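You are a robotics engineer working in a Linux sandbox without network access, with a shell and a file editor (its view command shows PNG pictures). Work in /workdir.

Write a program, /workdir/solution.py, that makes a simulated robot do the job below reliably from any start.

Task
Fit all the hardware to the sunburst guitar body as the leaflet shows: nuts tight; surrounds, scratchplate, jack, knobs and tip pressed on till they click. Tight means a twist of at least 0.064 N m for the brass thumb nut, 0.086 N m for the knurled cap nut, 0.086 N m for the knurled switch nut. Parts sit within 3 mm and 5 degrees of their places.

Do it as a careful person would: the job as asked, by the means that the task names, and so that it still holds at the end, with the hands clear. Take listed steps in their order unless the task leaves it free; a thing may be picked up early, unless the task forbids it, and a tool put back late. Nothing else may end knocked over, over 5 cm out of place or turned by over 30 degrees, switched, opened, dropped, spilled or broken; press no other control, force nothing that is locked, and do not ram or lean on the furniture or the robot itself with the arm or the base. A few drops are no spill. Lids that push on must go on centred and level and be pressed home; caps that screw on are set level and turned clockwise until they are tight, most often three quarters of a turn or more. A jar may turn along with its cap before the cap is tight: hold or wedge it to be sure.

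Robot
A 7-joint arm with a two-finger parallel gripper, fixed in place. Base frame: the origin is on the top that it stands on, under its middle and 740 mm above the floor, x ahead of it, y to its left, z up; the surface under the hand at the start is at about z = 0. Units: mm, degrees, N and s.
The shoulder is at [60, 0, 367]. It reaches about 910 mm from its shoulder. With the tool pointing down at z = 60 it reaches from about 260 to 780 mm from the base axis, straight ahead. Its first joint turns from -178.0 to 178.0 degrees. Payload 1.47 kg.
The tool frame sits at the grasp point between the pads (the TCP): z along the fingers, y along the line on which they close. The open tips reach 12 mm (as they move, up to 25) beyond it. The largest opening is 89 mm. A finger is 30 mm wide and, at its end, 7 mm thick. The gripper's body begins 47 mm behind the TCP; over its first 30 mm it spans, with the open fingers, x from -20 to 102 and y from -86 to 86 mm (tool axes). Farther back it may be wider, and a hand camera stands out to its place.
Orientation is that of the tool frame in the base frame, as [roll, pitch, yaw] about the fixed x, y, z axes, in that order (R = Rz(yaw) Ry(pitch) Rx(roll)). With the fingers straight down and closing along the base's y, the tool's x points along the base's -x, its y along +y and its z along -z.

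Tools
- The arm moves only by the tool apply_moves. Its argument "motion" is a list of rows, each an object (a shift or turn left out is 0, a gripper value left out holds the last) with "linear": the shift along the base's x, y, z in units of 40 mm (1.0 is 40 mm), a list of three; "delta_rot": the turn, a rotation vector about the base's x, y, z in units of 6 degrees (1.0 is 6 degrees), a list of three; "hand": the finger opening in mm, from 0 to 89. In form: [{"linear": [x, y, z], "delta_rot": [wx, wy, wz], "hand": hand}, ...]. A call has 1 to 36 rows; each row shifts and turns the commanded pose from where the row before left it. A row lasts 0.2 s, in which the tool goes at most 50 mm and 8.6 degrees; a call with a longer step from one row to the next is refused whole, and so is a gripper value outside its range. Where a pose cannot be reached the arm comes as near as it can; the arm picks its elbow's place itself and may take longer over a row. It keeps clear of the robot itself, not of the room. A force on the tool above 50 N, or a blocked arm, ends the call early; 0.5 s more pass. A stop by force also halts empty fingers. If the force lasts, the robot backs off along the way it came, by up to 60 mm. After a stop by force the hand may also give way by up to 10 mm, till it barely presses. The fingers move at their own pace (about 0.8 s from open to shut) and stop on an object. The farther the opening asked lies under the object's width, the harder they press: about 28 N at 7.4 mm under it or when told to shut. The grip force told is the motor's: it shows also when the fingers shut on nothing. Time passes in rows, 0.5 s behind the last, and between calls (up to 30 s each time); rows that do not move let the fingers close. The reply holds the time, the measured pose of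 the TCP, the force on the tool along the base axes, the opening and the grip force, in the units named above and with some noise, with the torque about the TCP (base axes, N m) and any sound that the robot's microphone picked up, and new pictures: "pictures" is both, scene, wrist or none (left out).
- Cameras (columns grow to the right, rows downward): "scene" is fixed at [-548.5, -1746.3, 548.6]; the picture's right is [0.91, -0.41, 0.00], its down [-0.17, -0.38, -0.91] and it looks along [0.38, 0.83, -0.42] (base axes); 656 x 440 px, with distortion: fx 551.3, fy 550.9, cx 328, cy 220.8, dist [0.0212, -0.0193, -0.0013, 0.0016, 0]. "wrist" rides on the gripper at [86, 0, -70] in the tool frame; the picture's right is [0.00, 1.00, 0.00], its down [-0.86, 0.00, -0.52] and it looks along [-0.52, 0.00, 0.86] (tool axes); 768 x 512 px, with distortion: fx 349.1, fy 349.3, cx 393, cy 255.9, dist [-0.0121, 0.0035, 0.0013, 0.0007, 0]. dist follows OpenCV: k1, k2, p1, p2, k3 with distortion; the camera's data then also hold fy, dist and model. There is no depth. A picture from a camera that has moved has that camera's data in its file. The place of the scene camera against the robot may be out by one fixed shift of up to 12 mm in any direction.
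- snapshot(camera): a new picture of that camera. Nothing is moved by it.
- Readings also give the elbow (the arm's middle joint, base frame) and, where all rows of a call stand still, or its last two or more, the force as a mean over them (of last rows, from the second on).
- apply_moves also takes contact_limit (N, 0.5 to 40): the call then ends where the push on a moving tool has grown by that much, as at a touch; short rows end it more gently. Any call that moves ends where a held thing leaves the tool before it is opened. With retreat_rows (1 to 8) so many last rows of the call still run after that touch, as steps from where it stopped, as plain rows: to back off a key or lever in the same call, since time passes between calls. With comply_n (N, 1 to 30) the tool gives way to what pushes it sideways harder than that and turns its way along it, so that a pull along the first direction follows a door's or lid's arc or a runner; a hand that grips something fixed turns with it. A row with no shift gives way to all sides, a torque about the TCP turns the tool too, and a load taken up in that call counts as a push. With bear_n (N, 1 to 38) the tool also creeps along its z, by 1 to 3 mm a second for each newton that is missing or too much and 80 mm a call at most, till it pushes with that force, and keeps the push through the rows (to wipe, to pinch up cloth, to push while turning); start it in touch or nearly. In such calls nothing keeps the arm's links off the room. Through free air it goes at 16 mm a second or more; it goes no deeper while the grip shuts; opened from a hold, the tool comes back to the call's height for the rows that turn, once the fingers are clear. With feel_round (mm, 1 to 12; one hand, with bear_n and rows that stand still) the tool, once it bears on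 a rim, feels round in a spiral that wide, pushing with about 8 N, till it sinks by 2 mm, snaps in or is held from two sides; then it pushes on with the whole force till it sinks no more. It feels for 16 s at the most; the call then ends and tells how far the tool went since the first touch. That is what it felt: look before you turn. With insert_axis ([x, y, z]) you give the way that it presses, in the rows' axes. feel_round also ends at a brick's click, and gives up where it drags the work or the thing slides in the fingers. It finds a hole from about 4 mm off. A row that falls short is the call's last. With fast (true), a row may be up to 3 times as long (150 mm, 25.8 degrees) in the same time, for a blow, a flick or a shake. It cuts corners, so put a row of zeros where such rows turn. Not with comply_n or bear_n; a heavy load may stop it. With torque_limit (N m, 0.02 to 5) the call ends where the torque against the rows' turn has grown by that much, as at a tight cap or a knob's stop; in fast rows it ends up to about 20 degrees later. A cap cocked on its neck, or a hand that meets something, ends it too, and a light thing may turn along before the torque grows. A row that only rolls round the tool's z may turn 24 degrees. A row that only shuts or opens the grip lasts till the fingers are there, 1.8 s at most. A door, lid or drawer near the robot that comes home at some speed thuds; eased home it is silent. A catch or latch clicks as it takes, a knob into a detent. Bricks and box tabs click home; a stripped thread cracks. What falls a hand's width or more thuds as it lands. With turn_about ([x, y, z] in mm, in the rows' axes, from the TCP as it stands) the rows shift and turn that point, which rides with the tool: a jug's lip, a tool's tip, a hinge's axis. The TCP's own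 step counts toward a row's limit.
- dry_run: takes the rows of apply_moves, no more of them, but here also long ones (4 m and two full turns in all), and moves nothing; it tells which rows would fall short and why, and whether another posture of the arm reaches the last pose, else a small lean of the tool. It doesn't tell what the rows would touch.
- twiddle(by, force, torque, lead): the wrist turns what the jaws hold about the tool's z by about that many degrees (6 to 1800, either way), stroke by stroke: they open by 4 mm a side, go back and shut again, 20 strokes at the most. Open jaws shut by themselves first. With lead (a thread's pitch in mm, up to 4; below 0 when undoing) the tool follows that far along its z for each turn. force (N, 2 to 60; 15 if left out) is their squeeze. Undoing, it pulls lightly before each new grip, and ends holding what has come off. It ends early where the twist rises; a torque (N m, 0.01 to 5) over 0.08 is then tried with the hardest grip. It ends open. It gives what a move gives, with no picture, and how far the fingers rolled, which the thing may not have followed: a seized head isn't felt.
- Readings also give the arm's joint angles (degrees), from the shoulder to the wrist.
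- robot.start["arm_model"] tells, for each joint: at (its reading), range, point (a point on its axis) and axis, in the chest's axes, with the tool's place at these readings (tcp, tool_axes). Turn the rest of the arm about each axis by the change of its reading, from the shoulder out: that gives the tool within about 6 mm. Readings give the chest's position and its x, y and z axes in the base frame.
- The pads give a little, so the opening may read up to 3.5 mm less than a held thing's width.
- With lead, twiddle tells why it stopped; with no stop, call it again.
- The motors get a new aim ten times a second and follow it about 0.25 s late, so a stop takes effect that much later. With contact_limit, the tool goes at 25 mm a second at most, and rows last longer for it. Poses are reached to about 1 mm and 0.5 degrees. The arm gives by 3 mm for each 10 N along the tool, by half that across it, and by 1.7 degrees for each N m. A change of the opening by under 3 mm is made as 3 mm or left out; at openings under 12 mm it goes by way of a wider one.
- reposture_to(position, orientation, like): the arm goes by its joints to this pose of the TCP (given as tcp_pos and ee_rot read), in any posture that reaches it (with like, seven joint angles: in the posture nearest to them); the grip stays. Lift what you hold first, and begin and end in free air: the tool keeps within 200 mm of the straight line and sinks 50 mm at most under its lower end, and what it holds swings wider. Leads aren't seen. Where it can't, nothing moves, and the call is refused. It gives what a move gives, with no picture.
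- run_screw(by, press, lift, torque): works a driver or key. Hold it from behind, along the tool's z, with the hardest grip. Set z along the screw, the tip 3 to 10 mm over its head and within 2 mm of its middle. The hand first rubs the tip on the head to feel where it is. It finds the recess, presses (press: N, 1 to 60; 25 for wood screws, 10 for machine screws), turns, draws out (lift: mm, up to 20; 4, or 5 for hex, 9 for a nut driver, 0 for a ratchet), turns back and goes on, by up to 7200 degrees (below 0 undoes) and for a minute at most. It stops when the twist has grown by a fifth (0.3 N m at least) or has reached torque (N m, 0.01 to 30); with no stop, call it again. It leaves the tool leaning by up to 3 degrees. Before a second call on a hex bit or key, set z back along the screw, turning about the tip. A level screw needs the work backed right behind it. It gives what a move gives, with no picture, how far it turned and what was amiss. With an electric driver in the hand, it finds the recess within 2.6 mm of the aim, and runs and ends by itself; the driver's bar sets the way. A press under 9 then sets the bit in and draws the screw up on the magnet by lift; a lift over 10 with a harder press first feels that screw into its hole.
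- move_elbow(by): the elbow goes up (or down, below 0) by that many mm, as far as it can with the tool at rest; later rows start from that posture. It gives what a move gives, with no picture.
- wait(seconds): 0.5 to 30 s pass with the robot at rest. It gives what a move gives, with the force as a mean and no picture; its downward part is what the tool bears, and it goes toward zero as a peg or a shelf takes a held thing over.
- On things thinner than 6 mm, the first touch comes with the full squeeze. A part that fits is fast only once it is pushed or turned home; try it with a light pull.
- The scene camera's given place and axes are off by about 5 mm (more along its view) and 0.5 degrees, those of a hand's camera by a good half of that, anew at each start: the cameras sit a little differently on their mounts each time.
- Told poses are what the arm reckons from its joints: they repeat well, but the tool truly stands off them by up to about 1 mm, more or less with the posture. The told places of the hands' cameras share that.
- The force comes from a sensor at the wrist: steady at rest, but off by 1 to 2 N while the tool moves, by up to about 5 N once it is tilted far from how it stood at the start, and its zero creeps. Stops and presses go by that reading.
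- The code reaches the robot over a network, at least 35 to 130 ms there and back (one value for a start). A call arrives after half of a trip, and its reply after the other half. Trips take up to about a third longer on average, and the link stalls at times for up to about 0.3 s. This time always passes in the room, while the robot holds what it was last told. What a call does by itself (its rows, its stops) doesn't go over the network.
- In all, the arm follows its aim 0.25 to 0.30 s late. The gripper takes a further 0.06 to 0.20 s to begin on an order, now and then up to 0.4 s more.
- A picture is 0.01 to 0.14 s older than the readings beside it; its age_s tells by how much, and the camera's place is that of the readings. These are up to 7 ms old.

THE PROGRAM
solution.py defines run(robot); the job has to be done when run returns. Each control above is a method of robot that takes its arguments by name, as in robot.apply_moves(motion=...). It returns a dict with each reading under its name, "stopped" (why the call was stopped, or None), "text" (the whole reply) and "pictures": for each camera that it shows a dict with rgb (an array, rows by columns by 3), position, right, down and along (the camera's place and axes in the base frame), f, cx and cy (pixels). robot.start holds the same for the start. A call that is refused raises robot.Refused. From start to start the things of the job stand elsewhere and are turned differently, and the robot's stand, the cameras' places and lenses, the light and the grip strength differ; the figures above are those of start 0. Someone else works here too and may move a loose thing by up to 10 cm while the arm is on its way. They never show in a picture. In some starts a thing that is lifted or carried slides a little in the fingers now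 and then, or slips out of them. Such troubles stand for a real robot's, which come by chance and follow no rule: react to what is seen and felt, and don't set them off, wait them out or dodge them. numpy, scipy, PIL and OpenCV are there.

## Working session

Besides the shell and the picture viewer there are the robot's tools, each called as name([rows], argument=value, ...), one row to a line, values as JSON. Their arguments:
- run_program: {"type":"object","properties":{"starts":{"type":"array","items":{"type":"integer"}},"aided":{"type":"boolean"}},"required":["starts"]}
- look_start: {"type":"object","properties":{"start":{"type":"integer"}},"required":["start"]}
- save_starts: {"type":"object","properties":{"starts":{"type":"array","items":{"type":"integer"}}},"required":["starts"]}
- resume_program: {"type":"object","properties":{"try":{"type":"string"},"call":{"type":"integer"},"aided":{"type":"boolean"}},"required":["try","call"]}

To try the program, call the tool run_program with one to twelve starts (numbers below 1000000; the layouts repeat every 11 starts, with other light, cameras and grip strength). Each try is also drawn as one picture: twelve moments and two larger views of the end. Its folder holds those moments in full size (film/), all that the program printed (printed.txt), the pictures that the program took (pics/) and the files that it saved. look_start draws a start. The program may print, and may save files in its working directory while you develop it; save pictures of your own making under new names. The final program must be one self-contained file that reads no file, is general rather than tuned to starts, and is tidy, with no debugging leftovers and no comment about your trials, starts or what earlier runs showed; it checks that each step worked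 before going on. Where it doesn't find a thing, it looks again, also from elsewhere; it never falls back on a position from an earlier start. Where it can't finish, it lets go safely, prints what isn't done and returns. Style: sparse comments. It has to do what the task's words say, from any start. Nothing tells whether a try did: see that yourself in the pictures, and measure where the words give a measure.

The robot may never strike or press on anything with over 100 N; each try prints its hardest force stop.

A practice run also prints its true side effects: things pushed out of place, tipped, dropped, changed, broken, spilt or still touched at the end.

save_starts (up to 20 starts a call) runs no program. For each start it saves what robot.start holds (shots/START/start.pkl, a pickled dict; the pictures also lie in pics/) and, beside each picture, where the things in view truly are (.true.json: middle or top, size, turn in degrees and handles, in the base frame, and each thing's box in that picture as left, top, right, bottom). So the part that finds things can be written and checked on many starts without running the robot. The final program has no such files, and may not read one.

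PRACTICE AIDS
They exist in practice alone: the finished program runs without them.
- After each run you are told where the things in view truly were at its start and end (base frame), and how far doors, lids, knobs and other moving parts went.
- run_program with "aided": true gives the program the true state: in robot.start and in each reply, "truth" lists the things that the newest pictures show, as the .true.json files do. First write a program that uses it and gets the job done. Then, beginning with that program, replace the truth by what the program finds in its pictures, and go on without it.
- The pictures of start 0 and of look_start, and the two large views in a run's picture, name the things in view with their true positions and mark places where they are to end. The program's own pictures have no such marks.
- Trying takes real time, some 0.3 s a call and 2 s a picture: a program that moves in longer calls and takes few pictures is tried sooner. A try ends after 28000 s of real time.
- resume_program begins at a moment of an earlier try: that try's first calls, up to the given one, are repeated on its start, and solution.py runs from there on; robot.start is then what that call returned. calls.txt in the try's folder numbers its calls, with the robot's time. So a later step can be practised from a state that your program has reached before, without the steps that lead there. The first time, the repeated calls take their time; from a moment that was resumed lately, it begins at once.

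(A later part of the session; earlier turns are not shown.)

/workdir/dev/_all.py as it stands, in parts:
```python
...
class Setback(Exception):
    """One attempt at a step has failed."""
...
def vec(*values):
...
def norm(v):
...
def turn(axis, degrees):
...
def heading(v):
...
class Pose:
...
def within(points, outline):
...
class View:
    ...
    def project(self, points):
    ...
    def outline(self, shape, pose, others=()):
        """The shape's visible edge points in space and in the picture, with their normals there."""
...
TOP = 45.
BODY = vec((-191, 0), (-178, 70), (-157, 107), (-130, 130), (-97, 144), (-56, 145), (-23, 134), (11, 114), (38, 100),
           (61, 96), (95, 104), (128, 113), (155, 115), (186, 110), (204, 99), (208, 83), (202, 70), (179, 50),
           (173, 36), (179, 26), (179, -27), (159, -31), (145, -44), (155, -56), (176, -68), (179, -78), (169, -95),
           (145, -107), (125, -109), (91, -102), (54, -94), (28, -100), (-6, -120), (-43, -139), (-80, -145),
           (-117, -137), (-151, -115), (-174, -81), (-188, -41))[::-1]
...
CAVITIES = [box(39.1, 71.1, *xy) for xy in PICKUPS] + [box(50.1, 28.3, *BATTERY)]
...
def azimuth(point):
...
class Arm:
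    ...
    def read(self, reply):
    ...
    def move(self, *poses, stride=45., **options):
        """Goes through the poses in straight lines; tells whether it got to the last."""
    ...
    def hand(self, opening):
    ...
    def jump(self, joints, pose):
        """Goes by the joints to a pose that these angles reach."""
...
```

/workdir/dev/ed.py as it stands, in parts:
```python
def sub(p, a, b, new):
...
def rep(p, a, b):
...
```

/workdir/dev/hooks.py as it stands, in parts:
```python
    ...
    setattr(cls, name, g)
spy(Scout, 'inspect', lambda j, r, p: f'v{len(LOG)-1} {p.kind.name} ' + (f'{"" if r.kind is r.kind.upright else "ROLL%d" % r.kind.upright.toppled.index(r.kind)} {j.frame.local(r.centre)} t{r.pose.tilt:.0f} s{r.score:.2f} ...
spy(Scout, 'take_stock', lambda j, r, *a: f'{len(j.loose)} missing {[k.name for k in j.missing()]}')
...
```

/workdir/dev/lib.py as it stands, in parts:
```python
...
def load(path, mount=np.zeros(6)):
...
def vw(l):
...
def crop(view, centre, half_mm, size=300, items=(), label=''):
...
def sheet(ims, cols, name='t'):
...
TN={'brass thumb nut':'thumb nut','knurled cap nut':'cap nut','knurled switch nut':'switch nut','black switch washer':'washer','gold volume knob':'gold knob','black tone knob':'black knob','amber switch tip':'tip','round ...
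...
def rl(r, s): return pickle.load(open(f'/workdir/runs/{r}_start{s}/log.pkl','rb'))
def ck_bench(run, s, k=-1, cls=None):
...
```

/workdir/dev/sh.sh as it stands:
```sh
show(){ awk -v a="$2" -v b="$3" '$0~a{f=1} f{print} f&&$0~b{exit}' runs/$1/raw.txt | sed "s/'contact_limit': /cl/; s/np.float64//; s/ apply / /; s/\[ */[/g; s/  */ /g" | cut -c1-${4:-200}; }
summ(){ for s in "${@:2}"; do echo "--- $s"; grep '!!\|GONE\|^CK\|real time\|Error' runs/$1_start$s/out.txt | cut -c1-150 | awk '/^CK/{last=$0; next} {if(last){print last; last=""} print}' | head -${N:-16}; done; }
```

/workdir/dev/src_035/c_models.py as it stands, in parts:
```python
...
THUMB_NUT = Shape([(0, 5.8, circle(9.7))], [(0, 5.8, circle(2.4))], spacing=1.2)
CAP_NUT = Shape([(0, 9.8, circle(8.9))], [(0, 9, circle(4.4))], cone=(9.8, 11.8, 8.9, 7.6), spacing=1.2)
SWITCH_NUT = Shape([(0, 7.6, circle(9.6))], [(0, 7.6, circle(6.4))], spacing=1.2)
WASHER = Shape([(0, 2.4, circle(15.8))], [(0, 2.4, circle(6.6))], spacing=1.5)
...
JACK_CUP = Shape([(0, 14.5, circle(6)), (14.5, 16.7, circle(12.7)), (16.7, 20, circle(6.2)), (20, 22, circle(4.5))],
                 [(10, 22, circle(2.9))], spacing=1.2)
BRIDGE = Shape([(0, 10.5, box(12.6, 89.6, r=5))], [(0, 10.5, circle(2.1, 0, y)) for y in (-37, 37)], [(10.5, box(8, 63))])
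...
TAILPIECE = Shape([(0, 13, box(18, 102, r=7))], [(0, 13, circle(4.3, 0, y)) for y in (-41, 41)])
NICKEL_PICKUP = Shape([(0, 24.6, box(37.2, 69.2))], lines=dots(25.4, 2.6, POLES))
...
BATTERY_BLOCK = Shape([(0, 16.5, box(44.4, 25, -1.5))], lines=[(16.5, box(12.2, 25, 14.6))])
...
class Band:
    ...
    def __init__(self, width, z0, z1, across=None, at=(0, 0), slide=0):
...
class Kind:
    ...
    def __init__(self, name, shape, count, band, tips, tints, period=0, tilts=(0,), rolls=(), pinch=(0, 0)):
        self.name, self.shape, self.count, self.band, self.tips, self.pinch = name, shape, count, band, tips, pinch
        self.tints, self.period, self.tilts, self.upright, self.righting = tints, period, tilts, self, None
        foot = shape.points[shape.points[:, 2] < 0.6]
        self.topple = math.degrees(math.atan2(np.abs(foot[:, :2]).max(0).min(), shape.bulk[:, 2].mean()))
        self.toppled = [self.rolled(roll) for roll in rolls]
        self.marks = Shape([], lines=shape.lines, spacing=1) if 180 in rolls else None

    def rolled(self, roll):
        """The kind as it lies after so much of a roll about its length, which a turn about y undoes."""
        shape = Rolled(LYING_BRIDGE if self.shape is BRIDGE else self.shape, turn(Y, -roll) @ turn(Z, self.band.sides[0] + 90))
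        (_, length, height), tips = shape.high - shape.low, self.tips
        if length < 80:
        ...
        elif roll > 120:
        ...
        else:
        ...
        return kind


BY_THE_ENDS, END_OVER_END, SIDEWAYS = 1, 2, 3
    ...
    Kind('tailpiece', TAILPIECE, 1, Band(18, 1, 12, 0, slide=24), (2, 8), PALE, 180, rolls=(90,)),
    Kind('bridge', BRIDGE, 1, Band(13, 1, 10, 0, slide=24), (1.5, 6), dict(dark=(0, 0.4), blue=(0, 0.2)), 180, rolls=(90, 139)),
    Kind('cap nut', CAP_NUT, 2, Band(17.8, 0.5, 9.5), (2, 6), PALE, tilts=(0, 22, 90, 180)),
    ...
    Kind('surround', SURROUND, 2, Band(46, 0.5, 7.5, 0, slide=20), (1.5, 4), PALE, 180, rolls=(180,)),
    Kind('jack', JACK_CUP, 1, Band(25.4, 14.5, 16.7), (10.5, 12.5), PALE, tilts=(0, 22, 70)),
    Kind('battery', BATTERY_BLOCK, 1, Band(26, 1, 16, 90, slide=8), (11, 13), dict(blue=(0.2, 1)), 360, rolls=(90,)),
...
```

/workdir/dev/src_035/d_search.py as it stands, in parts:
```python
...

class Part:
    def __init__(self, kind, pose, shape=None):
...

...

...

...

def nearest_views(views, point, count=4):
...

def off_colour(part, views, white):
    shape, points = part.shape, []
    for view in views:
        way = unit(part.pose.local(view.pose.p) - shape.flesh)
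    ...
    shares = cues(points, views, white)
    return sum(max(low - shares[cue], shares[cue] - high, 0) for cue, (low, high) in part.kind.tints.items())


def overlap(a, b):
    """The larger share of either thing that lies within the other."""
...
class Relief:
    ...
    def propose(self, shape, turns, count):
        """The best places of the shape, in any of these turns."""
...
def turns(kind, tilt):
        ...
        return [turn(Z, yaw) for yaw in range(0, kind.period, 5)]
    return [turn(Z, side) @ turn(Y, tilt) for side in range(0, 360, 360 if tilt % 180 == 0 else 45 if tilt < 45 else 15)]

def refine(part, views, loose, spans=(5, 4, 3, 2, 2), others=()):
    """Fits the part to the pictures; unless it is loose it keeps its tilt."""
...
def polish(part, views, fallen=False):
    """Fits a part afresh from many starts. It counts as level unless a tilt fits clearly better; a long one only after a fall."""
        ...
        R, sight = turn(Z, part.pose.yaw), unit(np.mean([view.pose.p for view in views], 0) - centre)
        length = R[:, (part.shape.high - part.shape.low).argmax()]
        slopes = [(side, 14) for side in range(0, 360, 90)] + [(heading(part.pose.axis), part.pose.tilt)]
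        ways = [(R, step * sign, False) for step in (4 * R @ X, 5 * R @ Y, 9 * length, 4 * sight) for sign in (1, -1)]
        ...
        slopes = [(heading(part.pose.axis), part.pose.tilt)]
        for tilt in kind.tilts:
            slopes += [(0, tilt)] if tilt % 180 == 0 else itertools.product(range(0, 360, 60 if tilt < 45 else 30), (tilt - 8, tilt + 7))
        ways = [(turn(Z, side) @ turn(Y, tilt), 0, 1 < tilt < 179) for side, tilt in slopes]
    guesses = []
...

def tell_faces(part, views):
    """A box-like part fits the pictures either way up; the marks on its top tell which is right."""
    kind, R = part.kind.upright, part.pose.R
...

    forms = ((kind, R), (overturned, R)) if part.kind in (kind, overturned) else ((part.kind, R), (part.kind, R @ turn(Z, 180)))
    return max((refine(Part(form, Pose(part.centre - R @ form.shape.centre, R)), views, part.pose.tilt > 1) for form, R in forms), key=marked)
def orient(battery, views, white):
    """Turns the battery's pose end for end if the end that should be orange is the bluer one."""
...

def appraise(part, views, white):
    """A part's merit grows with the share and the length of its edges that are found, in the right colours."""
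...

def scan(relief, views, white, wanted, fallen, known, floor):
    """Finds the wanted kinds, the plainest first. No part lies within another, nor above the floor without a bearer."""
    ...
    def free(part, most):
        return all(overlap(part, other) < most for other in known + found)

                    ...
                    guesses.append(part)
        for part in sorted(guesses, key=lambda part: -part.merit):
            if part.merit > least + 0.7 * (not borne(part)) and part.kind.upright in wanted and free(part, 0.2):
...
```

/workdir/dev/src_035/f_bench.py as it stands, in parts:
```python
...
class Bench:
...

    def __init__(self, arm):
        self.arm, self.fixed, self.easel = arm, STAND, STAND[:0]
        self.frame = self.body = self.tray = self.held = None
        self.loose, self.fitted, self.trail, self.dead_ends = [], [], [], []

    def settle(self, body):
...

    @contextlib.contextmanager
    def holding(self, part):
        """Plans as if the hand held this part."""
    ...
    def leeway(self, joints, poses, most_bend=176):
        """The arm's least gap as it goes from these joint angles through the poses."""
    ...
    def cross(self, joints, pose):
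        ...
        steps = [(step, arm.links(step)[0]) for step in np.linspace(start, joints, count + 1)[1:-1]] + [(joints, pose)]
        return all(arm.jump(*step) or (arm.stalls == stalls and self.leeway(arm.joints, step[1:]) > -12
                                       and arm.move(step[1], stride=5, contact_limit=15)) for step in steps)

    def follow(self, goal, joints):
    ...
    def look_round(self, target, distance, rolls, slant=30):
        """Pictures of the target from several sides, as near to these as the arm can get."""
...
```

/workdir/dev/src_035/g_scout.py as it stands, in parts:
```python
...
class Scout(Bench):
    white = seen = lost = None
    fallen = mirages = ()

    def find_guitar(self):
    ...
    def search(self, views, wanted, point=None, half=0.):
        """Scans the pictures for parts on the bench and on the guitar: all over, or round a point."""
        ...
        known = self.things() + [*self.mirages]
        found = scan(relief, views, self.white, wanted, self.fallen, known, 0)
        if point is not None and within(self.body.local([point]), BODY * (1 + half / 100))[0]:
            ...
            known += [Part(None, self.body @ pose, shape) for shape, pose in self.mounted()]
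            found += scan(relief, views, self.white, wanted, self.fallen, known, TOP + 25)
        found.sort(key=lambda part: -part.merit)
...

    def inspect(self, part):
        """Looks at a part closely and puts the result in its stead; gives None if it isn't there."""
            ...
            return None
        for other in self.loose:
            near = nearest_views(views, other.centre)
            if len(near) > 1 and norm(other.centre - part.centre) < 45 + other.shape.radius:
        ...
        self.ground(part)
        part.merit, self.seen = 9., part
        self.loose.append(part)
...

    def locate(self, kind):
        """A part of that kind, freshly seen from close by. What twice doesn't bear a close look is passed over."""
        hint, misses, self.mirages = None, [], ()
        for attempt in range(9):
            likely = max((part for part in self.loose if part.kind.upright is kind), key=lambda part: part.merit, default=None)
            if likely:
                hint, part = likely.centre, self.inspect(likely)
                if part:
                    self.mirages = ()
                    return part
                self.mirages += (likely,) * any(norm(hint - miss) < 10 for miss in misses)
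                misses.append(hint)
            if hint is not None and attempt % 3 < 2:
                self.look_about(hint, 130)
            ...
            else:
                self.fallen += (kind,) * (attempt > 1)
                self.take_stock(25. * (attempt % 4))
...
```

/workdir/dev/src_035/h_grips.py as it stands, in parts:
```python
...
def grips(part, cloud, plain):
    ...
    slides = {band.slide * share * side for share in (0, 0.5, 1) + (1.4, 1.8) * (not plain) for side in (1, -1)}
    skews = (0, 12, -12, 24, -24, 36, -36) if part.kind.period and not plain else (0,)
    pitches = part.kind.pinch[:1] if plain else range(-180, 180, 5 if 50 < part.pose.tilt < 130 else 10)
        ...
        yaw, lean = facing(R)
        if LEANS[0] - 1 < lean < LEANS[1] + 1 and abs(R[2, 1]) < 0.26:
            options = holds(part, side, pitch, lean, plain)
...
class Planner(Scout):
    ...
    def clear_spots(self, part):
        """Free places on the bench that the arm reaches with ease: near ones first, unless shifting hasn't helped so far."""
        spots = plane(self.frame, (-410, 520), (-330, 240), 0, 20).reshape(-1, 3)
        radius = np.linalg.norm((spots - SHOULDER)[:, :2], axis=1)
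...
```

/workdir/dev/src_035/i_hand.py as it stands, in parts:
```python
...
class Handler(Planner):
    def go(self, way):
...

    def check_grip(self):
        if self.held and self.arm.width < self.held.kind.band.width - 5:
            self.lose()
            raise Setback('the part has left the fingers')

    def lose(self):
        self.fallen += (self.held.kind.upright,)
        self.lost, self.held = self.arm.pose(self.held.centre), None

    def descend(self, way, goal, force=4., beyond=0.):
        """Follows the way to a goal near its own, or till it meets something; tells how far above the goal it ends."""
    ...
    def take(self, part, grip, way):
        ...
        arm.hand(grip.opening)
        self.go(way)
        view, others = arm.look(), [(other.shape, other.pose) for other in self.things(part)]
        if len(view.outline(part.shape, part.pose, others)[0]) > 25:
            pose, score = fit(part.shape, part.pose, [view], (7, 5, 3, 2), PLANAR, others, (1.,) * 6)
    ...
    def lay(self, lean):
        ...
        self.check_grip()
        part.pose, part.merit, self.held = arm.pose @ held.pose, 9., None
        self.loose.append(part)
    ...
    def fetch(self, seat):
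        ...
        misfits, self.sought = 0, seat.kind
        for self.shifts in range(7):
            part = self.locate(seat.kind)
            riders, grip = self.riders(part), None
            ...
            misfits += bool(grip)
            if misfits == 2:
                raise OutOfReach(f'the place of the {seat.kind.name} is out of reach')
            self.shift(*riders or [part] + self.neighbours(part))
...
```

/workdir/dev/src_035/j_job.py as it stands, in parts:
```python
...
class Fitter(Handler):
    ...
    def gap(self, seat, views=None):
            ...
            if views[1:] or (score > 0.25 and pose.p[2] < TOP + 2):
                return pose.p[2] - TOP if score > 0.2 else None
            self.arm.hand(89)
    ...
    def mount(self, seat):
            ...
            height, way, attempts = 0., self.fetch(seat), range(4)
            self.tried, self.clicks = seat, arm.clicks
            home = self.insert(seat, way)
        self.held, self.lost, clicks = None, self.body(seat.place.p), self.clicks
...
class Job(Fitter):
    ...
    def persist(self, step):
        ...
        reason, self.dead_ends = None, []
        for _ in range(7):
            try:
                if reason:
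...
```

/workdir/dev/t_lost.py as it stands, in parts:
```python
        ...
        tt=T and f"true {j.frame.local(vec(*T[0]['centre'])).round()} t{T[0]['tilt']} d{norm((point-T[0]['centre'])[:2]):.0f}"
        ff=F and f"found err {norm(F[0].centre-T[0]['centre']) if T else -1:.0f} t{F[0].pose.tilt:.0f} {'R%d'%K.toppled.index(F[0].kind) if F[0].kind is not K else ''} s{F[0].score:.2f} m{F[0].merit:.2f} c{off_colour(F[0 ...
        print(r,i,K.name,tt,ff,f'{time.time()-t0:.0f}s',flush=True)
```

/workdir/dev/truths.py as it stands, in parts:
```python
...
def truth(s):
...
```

```bash
cd /workdir; grep -A12 '== battery' runs/035_start44/out.txt | cut -c1-140 | head -24; cat > /tmp/v3.py <<'E'
exec(open('/workdir/dev/lib.py').read())
ims=[]
def add(run,s,rng,name,half,near=None):
    L=rl(run,s); j=ck_bench(run,s,0)
    for i in rng:
        T=[t for e in L[i-1:i+2] for t in (e['truth'] or []) if TN.get(t['name'])==name]
        v=vw(L[i]); T=min(T,key=lambda t:norm(v.project(vec(*t['centre']))-(384,256)))
        ims.append(crop(v,vec(*T['centre']),half,250,label=f"{s} v{i} t{T['tilt']}"))
add('035',44,(190,191,192,201,202,203),'battery',34)
add('035',49,(400,401,402,404,405,406),'gold knob',30)
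add('035',52,(307,308,309,311,312,313),'tip',30)
add('035',52,(40,41,42,44,45,46),'tailpiece',65)
sheet(ims,6)
E
python3 /tmp/v3.py;  grep -A30 '== tip' runs/035_start52/out.txt | grep -v '^  aim\|spot_g' | cut -c1-140 | head -24
```

```text
== battery
  spot_guitar [-118.8   -7.8   45. ] 0.9
  drag -119 True dragged -118.8
  inspect v193 battery  [362.5 192.2   8.2] t0 s0.59 [true-est [-1.7  1.2  0.8] t0]
  take battery lean 0>0 roll -70 bite 5.0 w26.0 miss [0.1 0.  0.1]
  !! insert t2287 v194: the part has left the fingers
  spot_guitar [-118.8   -8.1   45. ] 0.9
  look_about v200 [317.7 106.7   0. ] missing []
== battery
  inspect v203 battery  [318.6  91.3   8.2] t0 s0.56 [true-est [-1.9  1.1  0.8] t180]
  take battery lean 0>0 roll 118 bite 5.0 w26.0 miss [0.7 0.  0.8]
  aim v205 held [ 0.9  0.9 36.8] t0.2 s0.61 [true-est [1.3 1.3 0.3] t180] body [-118.9   -8.1] 1.02 s0.59
  aim v206 held [ 0.6  0.6 36.9] t0.4 s0.64 [true-est [1.6 0.4 0.3] t180] body [-119.3   -8. ] 1.07 s0.53
  insert off [-0.7  0.3  6.7] F[-0.1  0.7 -1. ] clicks 3
  press clicks 3 stages [(4, 7.3, 3), (16, 1.0, 3), (26, 1.0, 3), (37, 0.9, 3)]
  gap v207 -0.9 [true-est [0.9 1.6 0.8] t180]
CK n=12 t=2395.2 call=979 real=2771 cpu=230
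== scratchplate
  inspect v210 scratchplate  [396.1 114.7   6.3] t0 s0.70 [true-est [0.6 0.6 0.7] t0]
  inspect v213 gold knob  [413.9 123.5  20.3] t0 s0.64 [true-est [-0.2  0.7  0.7] t0]
  take gold knob lean 0>0 roll 7 bite 7.8 w24.8 miss [0.8 0.  0.2]
== tip
  inspect v303 tip  [346.9  14.2  16.2] t87 s0.40 [true-est [ 0.6  1.9 -0.2] t90]
  take tip lean -12>-12 roll -79 bite 5.0 w12.0 miss [0.3 0.  0.8]
  INJECTED drop tip [481.9  78.   85.3] 4.4
  !! lay t2624 v304: the part has left the fingers
  look_about v310 [478.4  88.7   0. ] missing []
== tip
  inspect v310 tip GONE
  look_about v310 [572.1   3.2   6.6] missing ['tip']
  untwist [ 93.9   6.8   3.  145.   -2.3  12.2   2. ]
  take_stock 10 missing []
  inspect v333 tip  [569.1   3.2   6.1] t94 s0.40 [true-est [1.3 2.2 2.9] t158]
  !! mount t2790 v333: the fingers have no room at the tip
== tip
  inspect v335 tip GONE
  look_about v335 [569.1   3.2   6.1] missing ['tip']
  take_stock 10 missing []
  inspect v358 tip  [571.5   4.1   8.5] t180 s0.63 [true-est [-1.2  1.2  0.5] t158]
  !! mount t2929 v358: the fingers have no room at the tip
== tip
  inspect v360 tip GONE
  look_about v360 [571.5   4.1   8.5] missing ['tip']
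  take_stock 10 missing []
  inspect v383 tip  [571.3   4.3   8.5] t180 s0.61 [true-est [-1.   1.1  0.5] t158]
```

View /workdir/pics/t.jpg

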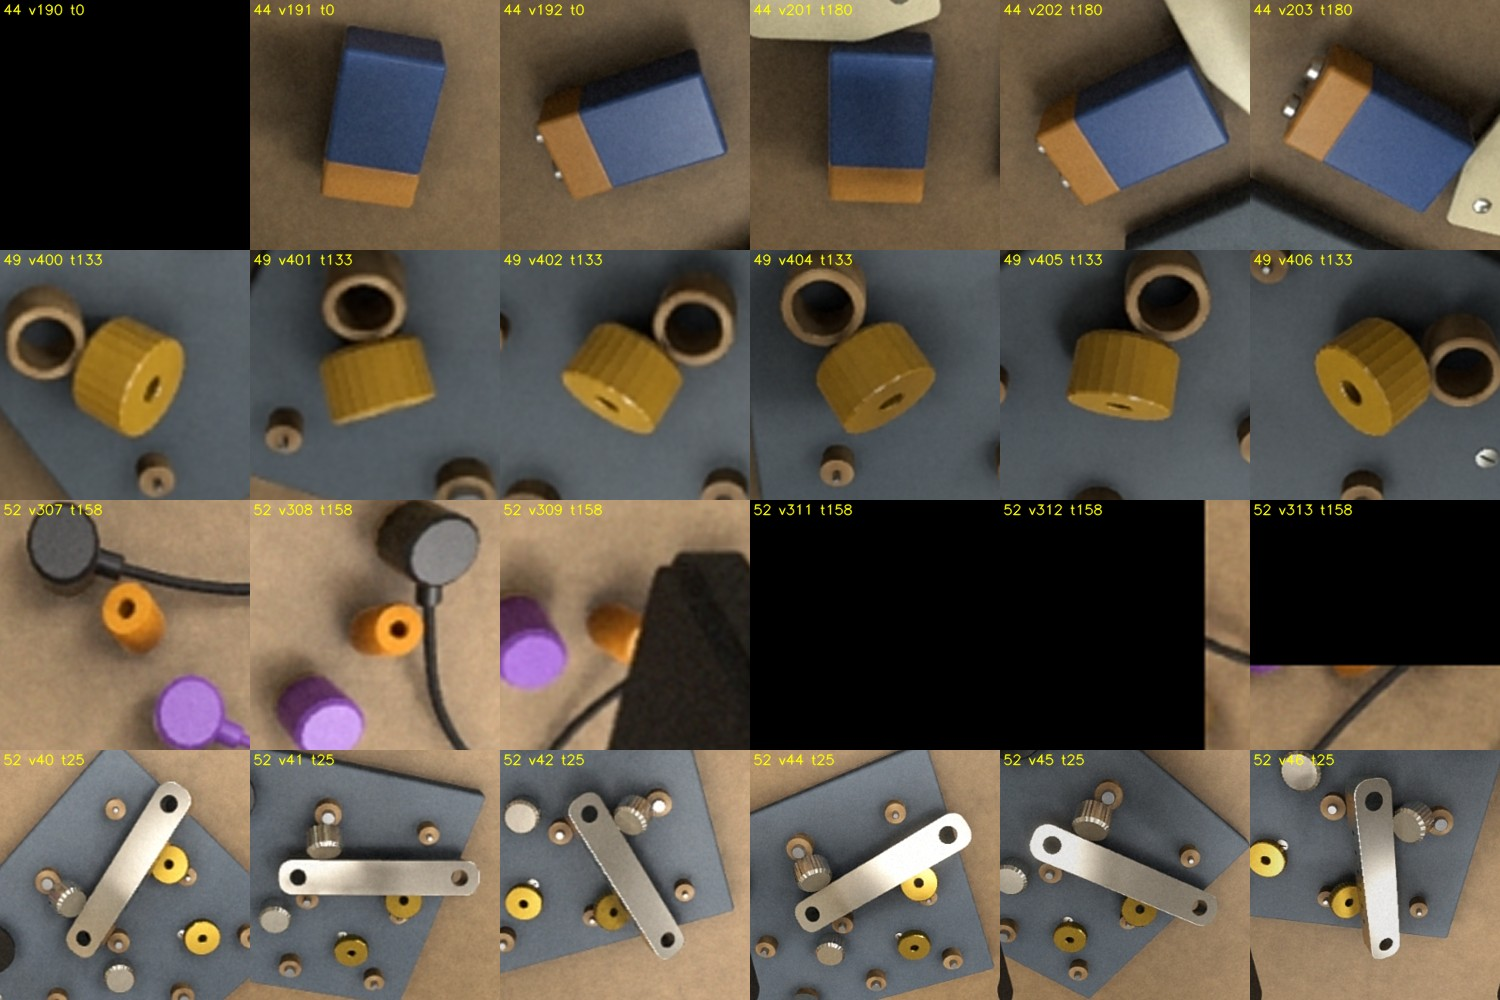

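```bash
cd /workdir
diff -rq src dev/src_035; sed -n '/^def fit/,$p' src/b_vision.py; sed -n '/^class Shape/,/^class Rolled/p' src/a_geom.py
```

```text
def fit(shape, pose, views, spans=(6, 4, 3, 2, 2), free=np.eye(6), others=(), stiffness=(0.05,) * 6):
    """Moves a shape till its edges lie on those in the pictures; returns the pose and the share of edges found."""
    start, score = pose, 0.
    for span in spans:
        rows, errors, weights, total = [], [], [], 1e-6
        for view in views:
            points, pixels, normals, weight = view.outline(shape, pose, others)
            if len(points) < 4:
                continue
            offsets, worth = view.match(pixels, normals, span)
            q = view.pose.local(points)
            slope = np.c_[normals, -(normals * q[:, :2]).sum(1) / q[:, 2]] * view.focal[0] / q[:, 2:]
            slope = slope @ view.pose.R.T
            rows.append(np.c_[slope, np.radians(np.cross(points - pose.p, slope))])
            errors.append(offsets)
            weights.append(weight * worth)
            total += weight.sum()
        if not rows:
            return pose, 0.
        rows, errors, weights = np.vstack(rows) @ free.T, np.concatenate(errors), np.concatenate(weights)
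        gone = free @ np.r_[pose.p - start.p, rotvec(pose.R @ start.R.T)]
        spring = np.abs(free) @ np.asarray(stiffness, float)
        step = np.zeros(len(free))
        for _ in range(4):
            w = weights / (1 + ((errors - rows @ step) / (0.3 * span)) ** 2)
            step = np.linalg.solve(rows.T @ (rows * w[:, None]) + np.diag(spring + 0.3), rows.T @ (w * errors) - spring * gone)
        score = float((weights * np.exp(-0.5 * ((errors - rows @ step) / 0.8) ** 2)).sum() / total)
        pose = pose.nudged(step @ free)
    return pose, score
class Shape:
    """Stacked prisms (z0, z1, outline) less hollows, with lines drawn on it (z, outline) and a cone (z0, z1, r0, r1)."""
    CELL = 0.5
    MARCH = vec(1.2, 2, 3, 4, 5.5, 7, 9, 12, 15, 19, 24, 30)

    def __init__(self, solids, hollows=(), lines=(), cone=None, spacing=2.):
        self.spacing, solids = spacing, list(solids)
        self.lines = lines
        rims = [(z, outline) for z0, z1, outline in solids + list(hollows) for z in (z0, z1)] + list(lines)
        self.walls = []
        for z0, z1, outline in solids + list(hollows):
            side = unit(np.roll(outline, -1, 0) - outline)
            count = round((z1 - z0) / spacing)
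            self.walls.append(([level(outline, z0 + (k + 0.5) * (z1 - z0) / count) for k in range(count)],
                               level(side[:, ::-1] * [1, -1], 0), (side * np.roll(side, 1, 0)).sum(1) < 0.7, level(0 * side, 1)))
        if cone:
            z0, z1, r0, r1 = cone
            rims.append((z1, circle(r1)))
            steps = np.linspace((z0, r0), (z1, r1), 1 + round(2 * (z1 - z0)))
            solids += [(a[0], b[0], circle((a[1] + b[1]) / 2)) for a, b in zip(steps, steps[1:])]
            self.walls.append(([level(circle(r), z) for z, r in steps[1::2]], level(circle(z1 - z0), r0 - r1),
                               np.zeros(48, bool), unit(level(circle(r1 - r0), z1 - z0))))
        traced = [(z, *resample(outline, spacing)) for z, outline in rims]
        self.points = np.vstack([level(points, z) for z, points, _ in traced])
        self.tangents = np.vstack([level(tangents, 0) for _, _, tangents in traced])
        self.low, self.high = self.points.min(0), self.points.max(0)
        self.centre = (self.low + self.high) / 2
        self.radius = float(np.linalg.norm(self.points - self.centre, axis=1).max())
        self.origin = self.low - 2 * self.CELL
        size = np.ceil((self.high - self.origin) / self.CELL).astype(int) + 3
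        self.cells = np.zeros(size[::-1], bool)
        heights = self.origin[2] + np.arange(size[2]) * self.CELL
        for value, group in ((True, solids), (False, hollows)):
            for z0, z1, outline in group:
                mask = np.zeros(size[[1, 0]], np.uint8)
                cv2.fillPoly(mask, [np.round((outline - self.origin[:2]) / self.CELL * 16).astype(np.int32)], 1, shift=4)
                layers = (heights > z0 - 0.26) & (heights < z1 + 0.26)
                self.cells[layers] = np.where(mask > 0, value, self.cells[layers])
        self.core = ndimage.binary_erosion(self.cells, np.ones((3, 3, 3)))
        self.skin = np.vstack([prism(z0, z1, outline, 2.) for z0, z1, outline in solids if z1 - z0 > 1] + [self.points])
        self.bulk, self.flesh = self.some(self.core), self.some(self.cells & ~self.core)

    def some(self, cells):
        chosen = np.random.default_rng(0).permutation(np.flatnonzero(cells))[:300]
        return np.transpose(np.unravel_index(chosen, cells.shape))[:, ::-1] * self.CELL + self.origin

    def index(self, points):
        i = np.clip(np.round((points - self.origin) / self.CELL).astype(int), 0, np.array(self.core.shape[::-1]) - 1)
        return i[..., 2], i[..., 1], i[..., 0]

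    def holds(self, points):
        return self.core[self.index(points)]

    def covers(self, points):
        return self.cells[self.index(points)]

    def edges(self, eye):
        """Points and tangents of the edges seen from eye, all in the shape's own frame."""
        points, tangents = [self.points], [self.tangents]
        for rings, normals, sharp, slopes in self.walls:
            for ring in rings:
                front = ((eye - ring) * normals).sum(1) > 0
                turning = sharp | (front != np.roll(front, 1))
                points.append(ring[turning])
                tangents.append(slopes[turning])
        points, tangents = np.vstack(points), np.vstack(tangents)
        way = unit(eye - points)
        seen = ~self.holds(points[:, None] + way[:, None] * self.MARCH[:, None]).any(1)
        seen &= np.abs((way * tangents).sum(1)) < 0.97
        return points[seen], tangents[seen]


class Rolled:
```

```bash
cd /workdir; cat > /tmp/e1.py <<'E'
exec(open('/workdir/dev/ed.py').read())
# lost point
rep('i_hand.py','''    def check_grip(self):
        if self.held and self.arm.width < self.held.kind.band.width - 5:
            self.lose()
            raise Setback('the part has left the fingers')

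    def lose(self):
        self.fallen += (self.held.kind.upright,)
        self.lost, self.held = self.arm.pose(self.held.centre), None

''','')
rep('f_bench.py','''        self.frame = self.body = self.tray = self.held = None
        self.loose, self.fitted, self.trail, self.dead_ends = [], [], [], []
''','''        self.frame = self.body = self.tray = self.held = self.lost = None
        self.loose, self.fitted, self.fallen, self.trail, self.dead_ends = [], [], [], [], []
''')
rep('f_bench.py','''    @contextlib.contextmanager
''','''    def surface(self, points):
        """The height of the bench top or of the guitar under each point."""
        local = self.body.local(points)
        return TOP * within(local, BODY) - 16 * sum(within(local, outline) for outline in CAVITIES)

    def check_grip(self):
        if self.held and self.arm.width < self.held.kind.band.width - 5:
            self.lose()
            raise Setback('the part has left the fingers')

    def lose(self):
        self.fallen.append(self.held.kind.upright)
        self.lost, self.held = self.arm.pose(self.held.centre), None

    @contextlib.contextmanager
''')
rep('f_bench.py','''        return all(arm.jump(*step) or (arm.stalls == stalls and self.leeway(arm.joints, step[1:]) > -12
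                                       and arm.move(step[1], stride=5, contact_limit=15)) for step in steps)
''','''        for step in steps:
            went = arm.jump(*step) or (arm.stalls == stalls and self.leeway(arm.joints, step[1:]) > -12
                                       and arm.move(step[1], stride=5, contact_limit=15))
            self.check_grip()
            if not went:
                return False
        return True
''')
rep('g_scout.py','''    white = seen = lost = None
    fallen = mirages = ()
''','''    white = seen = None
    mirages = ()
''')
rep('g_scout.py',"self.fallen += (kind,) * (attempt > 1)","self.fallen += [kind] * (attempt > 1)")
# misfits
rep('i_hand.py','''        for self.shifts in range(7):
            part = self.locate(seat.kind)''','''        for count in range(8):
            part = self.locate(seat.kind)''')
rep('i_hand.py','''            if misfits == 2:
''','''            self.shifts = count + 2 * misfits
            if misfits == 3:
''')
rep('h_grips.py',"(-410, 520), (-330, 240)","(-350, 520), (-330, 240)")
rep('h_grips.py',"abs(R[2, 1]) < 0.26:","abs(R[2, 1]) < (0.6 if part.kind.period else 0.26):")
# rediscover
rep('j_job.py','''        self.go(way)
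        spin = ((self.body''','''        self.go(way)
        self.tried, self.clicks = seat, arm.clicks
        spin = ((self.body''')
rep('j_job.py','''            self.tried, self.clicks = seat, arm.clicks
            home = self.insert''','''            home = self.insert''')
rep('j_job.py',"for _ in range(7):\n            try:","for _ in range(10):\n            try:")
E
cat dev/ed.py; python3 /tmp/e1.py
python3 - <<'E'
import pickle
TT=pickle.load(open('/workdir/dev/truth.pkl','rb'))
for s in range(11): print(s,[(t['name'][-10:],t['tilt']) for t in TT[s] if t.get('tilt',0)>3 and 'leaf' not in t['name']])
E
grep -v '^  aim\|^  insert\|^  press\|^  spot' runs/035_start49/out.txt | cut -c1-135 | sed -n 3,30p
```

```text
def sub(p, a, b, new):
    p='/workdir/src/'+p; s=open(p).read(); i=s.index(a); j=s.index(b,i) if b else len(s); open(p,'w').write(s[:i]+new+s[j:])
def rep(p, a, b):
    p='/workdir/src/'+p; s=open(p).read(); assert a in s, a; open(p,'w').write(s.replace(a,b))
0 [('switch nut', 23), ('switch tip', 90)]
1 [('ed cap nut', 28), ('switch tip', 90), ('tch washer', 14)]
2 [('switch tip', 90)]
3 [('switch tip', 90), ('olume knob', 21)]
4 [('tch washer', 15), ('switch tip', 90)]
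5 [('tch washer', 14), ('ed cap nut', 27), ('switch tip', 90), (' tone knob', 90)]
6 [('ed cap nut', 26), (' thumb nut', 26), ('switch tip', 90), (' tone knob', 74)]
7 [('switch tip', 90), ('olume knob', 90), ('olume knob', 20)]
8 [(' thumb nut', 22), ('ed cap nut', 28), ('switch tip', 90)]
9 [('switch tip', 90), ('olume knob', 90), ('olume knob', 180), (' tone knob', 20), (' tone knob', 180), (' thumb nut', 22)]
10 [('olume knob', 87), (' thumb nut', 24)]
== tailpiece
  inspect v36 tailpiece  [299.9 261.5   6.5] t0 s0.68 [true-est [0.3 0.1 0.5] t0]
  INJECTED drop tailpiece [300.1 260.8  97.3] 10.3
  !! leave t194 v37: the part has left the fingers
  look_about v43 [300.3 261.4   0. ] missing []
== tailpiece
  inspect v48 tailpiece ROLL0 [428.4 150.7   9. ] t0 s0.28 [true-est [-67.2 165.8  -2. ] t0]
  inspect v51 scratchplate  [424.7 119.8   6.3] t0 s0.67 [true-est [-0.   0.6  0.7] t0]
  !! take t334 v52: the fingers missed the scratchplate
== tailpiece
  inspect v57 tailpiece  [436.2 161.1   6.5] t0 s0.27 [true-est [-74.9 155.5   0.5] t0]
  inspect v60 jack  [404.1 178.3  11. ] t0 s0.44 
  take jack lean 0>0 roll -3 bite 2.1 w25.9 miss [-0.7  0.   0.8]
  lay [511.2  69.6  10.6] t0
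  inspect v66 tailpiece ROLL0 [426.6 159.7   9. ] t0 s0.27 [true-est [-65.3 156.8  -2. ] t0]
  !! mount t440 v66: the fingers have no room at the tailpiece
== tailpiece
  inspect v73 tailpiece ROLL0 [432.4 158.7   9. ] t0 s0.27 [true-est [-71.1 157.9  -2. ] t0]
  inspect v76 scratchplate  [427.8 127.7   6.3] t0 s0.68 [true-est [0.5 0.4 0.7] t0]
  !! take t594 v77: the fingers missed the scratchplate
== tailpiece
  inspect v84 tailpiece ROLL0 [433.8 153.2   9. ] t0 s0.29 [true-est [-72.6 163.3  -2. ] t0]
  inspect v87 scratchplate GONE
  !! mount t672 v87: a part has moved
== tailpiece
  inspect v92 tailpiece  [434.6 150.4   6.5] t0 s0.30 [true-est [-73.4 166.1   0.5] t0]
  !! take t712 v93: the fingers met something above the tailpiece
== tailpiece
```

```bash
cd /workdir; cat > /tmp/v3.py <<'E'
exec(open('/workdir/dev/lib.py').read())
L=rl('035',49); j=ck_bench('035',49,0)
ims=[]
for i in range(40,44):
    v=vw(L[i]); ims.append(crop(v,j.frame(vec(361,317,7)),80,300,label=f"v{i}"))
for i in (49,50,51,52):
    v=vw(L[i]); ims.append(crop(v,j.frame(vec(424,120,7)),80,300,label=f"v{i}"))
sheet(ims,4)
E
python3 /tmp/v3.py; show(){ awk -v a="$2" -v b="$3" '$0~a{f=1} f{print} f&&$0~b{exit}' runs/$1/raw.txt | sed "s/'contact_limit': /cl/; s/np.float64//; s/ apply / /; s/\[ */[/g; s/  */ /g" | cut -c1-${4:-200}; }; show 035_start49 'inspect v51' 'missed the scr' 170 | tail -9
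```

```text
137 t321 1 80.73342213115232 -> [425.9 117.4 32.6] [179.8 -1.2 72.3] F [-0.3 0. -0.1] Mz -0.01 w 80.9 [10 29 2 124 0 25 -61]
138 t323 repos 0 -> [374.4 129. 41.8] [179.9 9.9 -12.2] F [-0.1 0. -0.1] Mz 0.0 w 80.9 [16 30 0 119 7 40 23]
139 t324 1 {'pictures': 'wrist'} -> [374.6 129. 41.9] [179.9 9.9 -12.1] F [-0.1 0.2 -0.1] Mz 0.0 w 80.9 [16 30 1 119 7 40 23]
140 t327 10 [-0.4 -0.1 -45.8] {cl6.0} -> [374.4 128.3 -3.6] [179.9 9.9 -12.1] F [-0.4 0.3 -0.2] Mz 0.01 w 80.9 [16 37 1 118 7 35 22]
141 t328 5 [0.2 0.2 -9.3] {cl4.0} -> [374.9 128.7 -12.9] [-179.6 10. -11.5] F [-0.3 0. 0. ] Mz -0.01 w 80.9 [15 38 1 117 8 34 22]
142 t330 1 32.4 -> [374.9 128.7 -13.2] [-179.7 10.4 -11.5] F [-0.2 0.3 -0.2] Mz 0.01 w 31.9 [15 38 1 117 8 34 22]
143 t331 1 80.73342213115232 -> [374.9 128.7 -13.3] [-179.7 10.4 -11.5] F [-0.2 0.2 -0.1] Mz 0.0 w 80.4 [15 38 1 117 8 34 22]
144 t334 12 [0. 0. 55.4] {cl8} -> [374.6 128.3 41.8] [-179.7 10.4 -11.5] F [-0.2 0. -0.3] Mz 0.0 w 80.4 [16 30 1 119 7 41 22]
## !! take t334 v52: the fingers missed the scratchplate
```

View /workdir/pics/t.jpg

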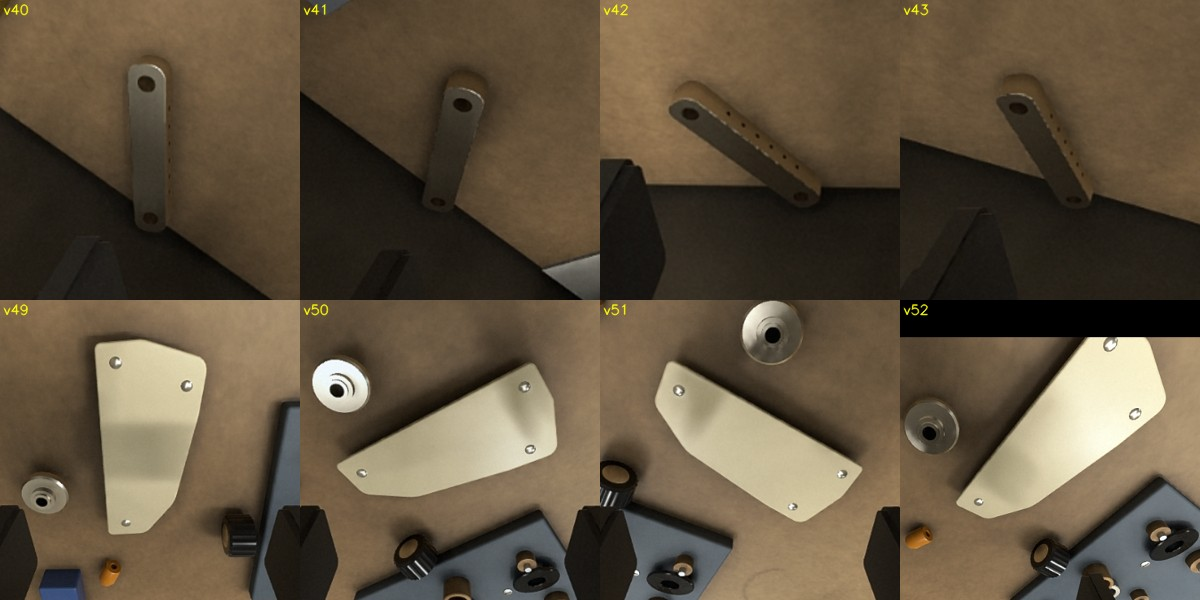

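```bash
cd /workdir; cat > /tmp/e2.py <<'E'
exec(open('/workdir/dev/ed.py').read())
sub('f_bench.py','    def surface(self','    def check_grip','''    def sunk(self, part):
        """Whether the part would lie within the guitar's wood."""
        points = self.body.local(part.pose(part.shape.bulk))
        floor = -16 * sum(within(points, outline) for outline in CAVITIES)
        return (within(points, BODY) & (points[:, 2] < floor - 4)).mean() > 0.08

''')
# models
rep('c_models.py','''        self.toppled = [self.rolled(roll) for roll in rolls]
''','''        self.toppled, self.long_axis = [self.rolled(roll) for roll in rolls], (shape.high - shape.low)[:2].argmax()
        self.two_faced = shape in (THUMB_NUT, SWITCH_NUT, WASHER)
        self.mirrors = shape in (TAILPIECE, BRIDGE, CAP_NUT, NICKEL_PICKUP, JACK_CUP, SWITCH_NUT)
''')
rep('c_models.py','''    def rolled(self, roll):
''','''    def slants(self, fallen):
        """After a fall a round part may lean on something at any tilt."""
        return self.tilts if self.period or not fallen else (0, 25, 60, 90) + (125, 155, 180) * (not self.two_faced)

    def rolled(self, roll):
''')
rep('c_models.py',"rolls=(90, 139))","rolls=(90, 139, 180))")
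rep('c_models.py',"tilts=(0, 22, 70))","tilts=(0, 22, 60))")
# search
rep('d_search.py','''def off_colour(part, views, white):
    shape, points = part.shape, []
''','''def off_colour(part, views, white, fallen=()):
    """How far the part's colours are from those of its kind. Chrome that has fallen may mirror anything."""
    shape, kind, points = part.shape, part.kind.upright, []
''')
rep('d_search.py','''    return sum(max(low - shares[cue], shares[cue] - high, 0) for cue, (low, high) in part.kind.tints.items())
''','''    off = sum(max(low - shares[cue], shares[cue] - high, 0) for cue, (low, high) in kind.tints.items())
    return min(off, 0.08) if kind.mirrors and kind in fallen else off
''')
rep('d_search.py',"45 if tilt < 45 else 15)","15 if 45 < tilt < 135 else 45)")
rep('d_search.py',"length = R[:, (part.shape.high - part.shape.low).argmax()]","length = R[:, kind.long_axis]")
rep('d_search.py',"slopes = [(side, 14) for side in range(0, 360, 90)] + [(heading(part.pose.axis), part.pose.tilt)]",
    "slopes = [(heading(length) + side, tilt) for side in range(0, 360, 90) for tilt in (12, 27)] + [(heading(part.pose.axis), part.pose.tilt)]")
rep('d_search.py','''        for tilt in kind.tilts:
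            slopes += [(0, tilt)] if tilt % 180 == 0 else itertools.product(range(0, 360, 60 if tilt < 45 else 30), (tilt - 8, tilt + 7))
''','''        for tilt in kind.slants(fallen):
            slopes += [(0, tilt)] if tilt % 180 == 0 else itertools.product(range(0, 360, 30 if 45 < tilt < 135 else 60), (tilt - 8, tilt + 7))
''')
rep('d_search.py','''def tell_faces(part, views):
''','''def recognise(part, views):
    """Fits a long part that has fallen in every way that it may lie."""
    kind, way, guesses = part.kind.upright, heading(part.pose.R[:, part.kind.long_axis]), []
    for form in [kind] + kind.toppled:
        R = part.pose.R if form is part.kind else turn(Z, way - 90 * form.long_axis)
        guesses.append(polish(Part(form, Pose(part.centre - R @ form.shape.centre, R)), views, True))
    return max(guesses, key=lambda guess: guess.score * (1.1 if guess.pose.tilt < 1 else 1))


def tell_faces(part, views):
''')
rep('d_search.py','''    forms = ((kind, R), (overturned, R)) if''','''    if part.kind not in (kind, overturned) and part.kind.righting != BY_THE_ENDS:
        return part
    forms = ((kind, R), (overturned, R)) if''')
sub('d_search.py','def appraise(','def scan(','''def appraise(part, views, white, fallen):
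    """A part's merit grows with the share and the length of its edges that are found, in the right colours."""
    length = np.mean([view.outline(part.shape, part.pose)[3].sum() for view in views] or [0]) * part.shape.spacing
    part.merit = (part.score - 0.2 - off_colour(part, views, white, fallen)) * length ** 0.3 - 0.15 * np.clip(-2 - part.foot, 0, 5)


''')
rep('d_search.py',"known, floor):","known, floor, sunk):")
rep('d_search.py',"        return all(overlap(part, other) < most for other in known + found)","        return all(overlap(part, other) < most for other in known + found) and not (floor and sunk(part))")
sub('d_search.py','            for tilt in kind.tilts:\n                likely','        for part in sorted(guesses','''            tumbled = kind.upright in fallen
            for tilt in kind.slants(tumbled):
                likely = (Part(kind, pose) for pose in relief.propose(kind.shape, turns(kind, tilt), 50))
                likely = (part for part in likely if free(part, 0.35)
                          and off_colour(part, nearest_views(views, part.centre), white, fallen) < 0.25)
                for part in itertools.islice(likely, 4 * wanted.count(kind.upright) + 4):
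                    near = nearest_views(views, part.centre)
                    appraise(refine(part, near, tilt % 180 != 0 or (kind.period and tumbled)), near, white, fallen)
                    part.merit -= 0.08 * (tilt != 0) + 0.4 * (tilt > 45 and kind.mirrors and not tumbled)
                    guesses.append(part)
''')
rep('g_scout.py',"known, 0)","known, 0, self.sunk)")
rep('g_scout.py',"known, TOP + 25)","known, TOP + 25, self.sunk)")
sub('g_scout.py','    def inspect(self','        for other in self.loose:\n            near','''    def inspect(self, before, least=0.26):
        """Looks at a part closely and puts the result in its stead; gives None if it isn't there."""
        self.arm.hand(89)
        views = self.look_round(before.centre, 165, (-60, 0, 60))
        self.loose.remove(before)
        kind, fallen = before.kind.upright, before.kind.upright in self.fallen
        found = self.search(views, [kind], before.centre, 24) or [before] * fallen
        if not (found and views):
            return None
        part = recognise(found[0], views) if fallen and kind.toppled else polish(found[0], views, fallen)
        if 50 < part.pose.tilt < 130 or part.kind.righting:
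            side = (part.pose.yaw if kind.period else heading(part.pose.axis)) - azimuth(part.centre)
            views += self.look_round(part.centre, 165, (side, side + 180), 50)
            part = polish(part, views, fallen)
        if fallen and kind.marks:
            part = tell_faces(part, views)
        if part.shape is BATTERY_BLOCK:
            orient(part, views, self.white)
        if kind.two_faced and part.pose.axis @ (before.pose.axis if before.merit == SURE else Z) < 0:
            part.pose = part.pose @ Pose(2 * kind.shape.centre, turn(Y, 180))
        if (part.score - off_colour(part, views, self.white, self.fallen) < least or self.sunk(part)
                or any(overlap(part, other) > 0.3 for other in self.loose)):
            return None
''')
rep('g_scout.py',"part.merit, self.seen = 9., part","part.merit, self.seen = SURE, part\n        self.scores.setdefault(kind, part.score)")
rep('i_hand.py',"held.pose, 9., None","held.pose, SURE, None")
rep('d_search.py',"class Part:","SURE = 9.  # the merit of a part that was seen from close by or laid down\n\n\nclass Part:")
rep('g_scout.py','''    white = seen = None
    mirages = ()
''','''    def __init__(self, arm):
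        super().__init__(arm)
        self.white, self.seen, self.mirages, self.scores = None, None, (), {}
''')
sub('g_scout.py','    def locate(self','                if part:','''    def locate(self, kind):
        """A part of that kind, freshly seen from close by. What twice doesn't bear a close look is passed over.

        One that has fallen has to fit the pictures nearly as well as before, for as long as there is hope of that.
        """
        hint, misses = None, []
        for attempt in range(12):
            least = np.clip(0.7 * self.scores.get(kind, 0) * (kind in self.fallen and attempt < 8), 0.26, 0.38)
            self.mirages *= attempt % 8 > 0
            likely = max((part for part in self.loose if part.kind.upright is kind), key=lambda part: part.merit, default=None)
            if likely:
                hint, part = likely.centre, self.inspect(likely, least)
''')
rep('h_grips.py',"if part.kind.period and not plain else (0,)","if band.slide > 5 and not plain else (0,)")
rep('j_job.py',"return pose.p[2] - TOP if score > 0.2 else None","return pose.p[2] - TOP if score > 0.2 and pose.p[2] > TOP - 3 else None")
E
python3 /tmp/e2.py
grep -h '  gap' runs/03[45]_start*/out.txt | awk '{print $3}' | sort -n | uniq -c | head -12 | tr '\n' ';'
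sed -i 's/j.white):.2f}/j.white,[K]):.2f}/' dev/t_lost.py
sed -i "s/lambda j, r, p: f'v{len(LOG)-1} {p.kind.name} '/lambda j, r, p, *a: f'v{len(LOG)-1} {p.kind.name} '/" dev/hooks.py
export OMP_NUM_THREADS=1; (python3 dev/t_lost.py . 031_start7 032_start23 032_start29 033_start0 033_start5 033_start8 033_start11 034_start35 034_start36 034_start42 035_start44 > /tmp/l1b.txt 2>&1 &); python3 dev/t_lost.py . 035_start47 035_start49 035_start50 035_start52 035_start53 > /tmp/l2b.txt 2>&1; sleep 20; cat /tmp/l1b.txt /tmp/l2b.txt | cut -c1-130 | grep -v 'err [0-2] '
```

```text
      1 -5.7;      1 -5.3;      2 -5.2;      1 -5.1;      1 -4.5;      1 -3.7;      1 -3.3;      1 -3.0;      1 -2.6;      1 -1.8;      2 -1.4;      1 -1.2;Traceback (most recent call last):
  File "/workdir/dev/t_lost.py", line 29, in <module>
    j.fallen=(K,); t0=time.time(); F=j.search(V,[K],point,130)
                                     ~~~~~~~~^^^^^^^^^^^^^^^^^
  File "/workdir/dev/_all.py", line 1469, in search
    found = scan(relief, views, self.white, wanted, self.fallen, known, 0, self.sunk)
  File "/workdir/dev/_all.py", line 897, in scan
    likely = (Part(kind, pose) for pose in relief.propose(kind.shape, turns(kind, tilt), 50))
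                                           ~~~~~~~~~~~~~~^^^^^^^^^^^^^^^^^^^^^^^^^^^^^^^^^^^
  File "/workdir/dev/_all.py", line 780, in propose
    total, full, origin = self.respond(shape, R)
                          ~~~~~~~~~~~~^^^^^^^^^^
  File "/workdir/dev/_all.py", line 773, in respond
    total += self.answers[way][k:k + self.supports, j:j + rows, i:i + columns]
ValueError: operands could not be broadcast together with shapes (9,176,176) (8,176,176) (9,176,176) 
035_start47 153 black pickup true [-386. -104.   19.] t90 d400 found err 490 t11 R1 s0.54 m0.18 c0.31 15s
035_start47 203 nickel pickup true [-227.    3.   15.] t3 d729 found err 649 t1 R0 s0.27 m0.46 c0.00 8s
035_start47 223 surround true [-241. -146.    4.] t180 d282 [] 13s
035_start49 43 tailpiece true [361. 317.   7.] t0 d82 found err 177 t17 R0 s0.68 m2.87 c0.00 2s
035_start49 109 jack true [513.  50.  10.] t60 d21 found err 121 t62  s0.33 m0.56 c0.00 11s
Traceback (most recent call last):
  File "/workdir/dev/t_lost.py", line 29, in <module>
    j.fallen=(K,); t0=time.time(); F=j.search(V,[K],point,130)
                                     ~~~~~~~~^^^^^^^^^^^^^^^^^
  File "/workdir/dev/_all.py", line 1469, in search
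    found = scan(relief, views, self.white, wanted, self.fallen, known, 0, self.sunk)
  File "/workdir/dev/_all.py", line 897, in scan
    likely = (Part(kind, pose) for pose in relief.propose(kind.shape, turns(kind, tilt), 50))
                                           ~~~~~~~~~~~~~~^^^^^^^^^^^^^^^^^^^^^^^^^^^^^^^^^^^
  File "/workdir/dev/_all.py", line 780, in propose
    total, full, origin = self.respond(shape, R)
                          ~~~~~~~~~~~~^^^^^^^^^^
  File "/workdir/dev/_all.py", line 773, in respond
    total += self.answers[way][k:k + self.supports, j:j + rows, i:i + columns]
ValueError: operands could not be broadcast together with shapes (9,176,176) (8,176,176) (9,176,176) 
```

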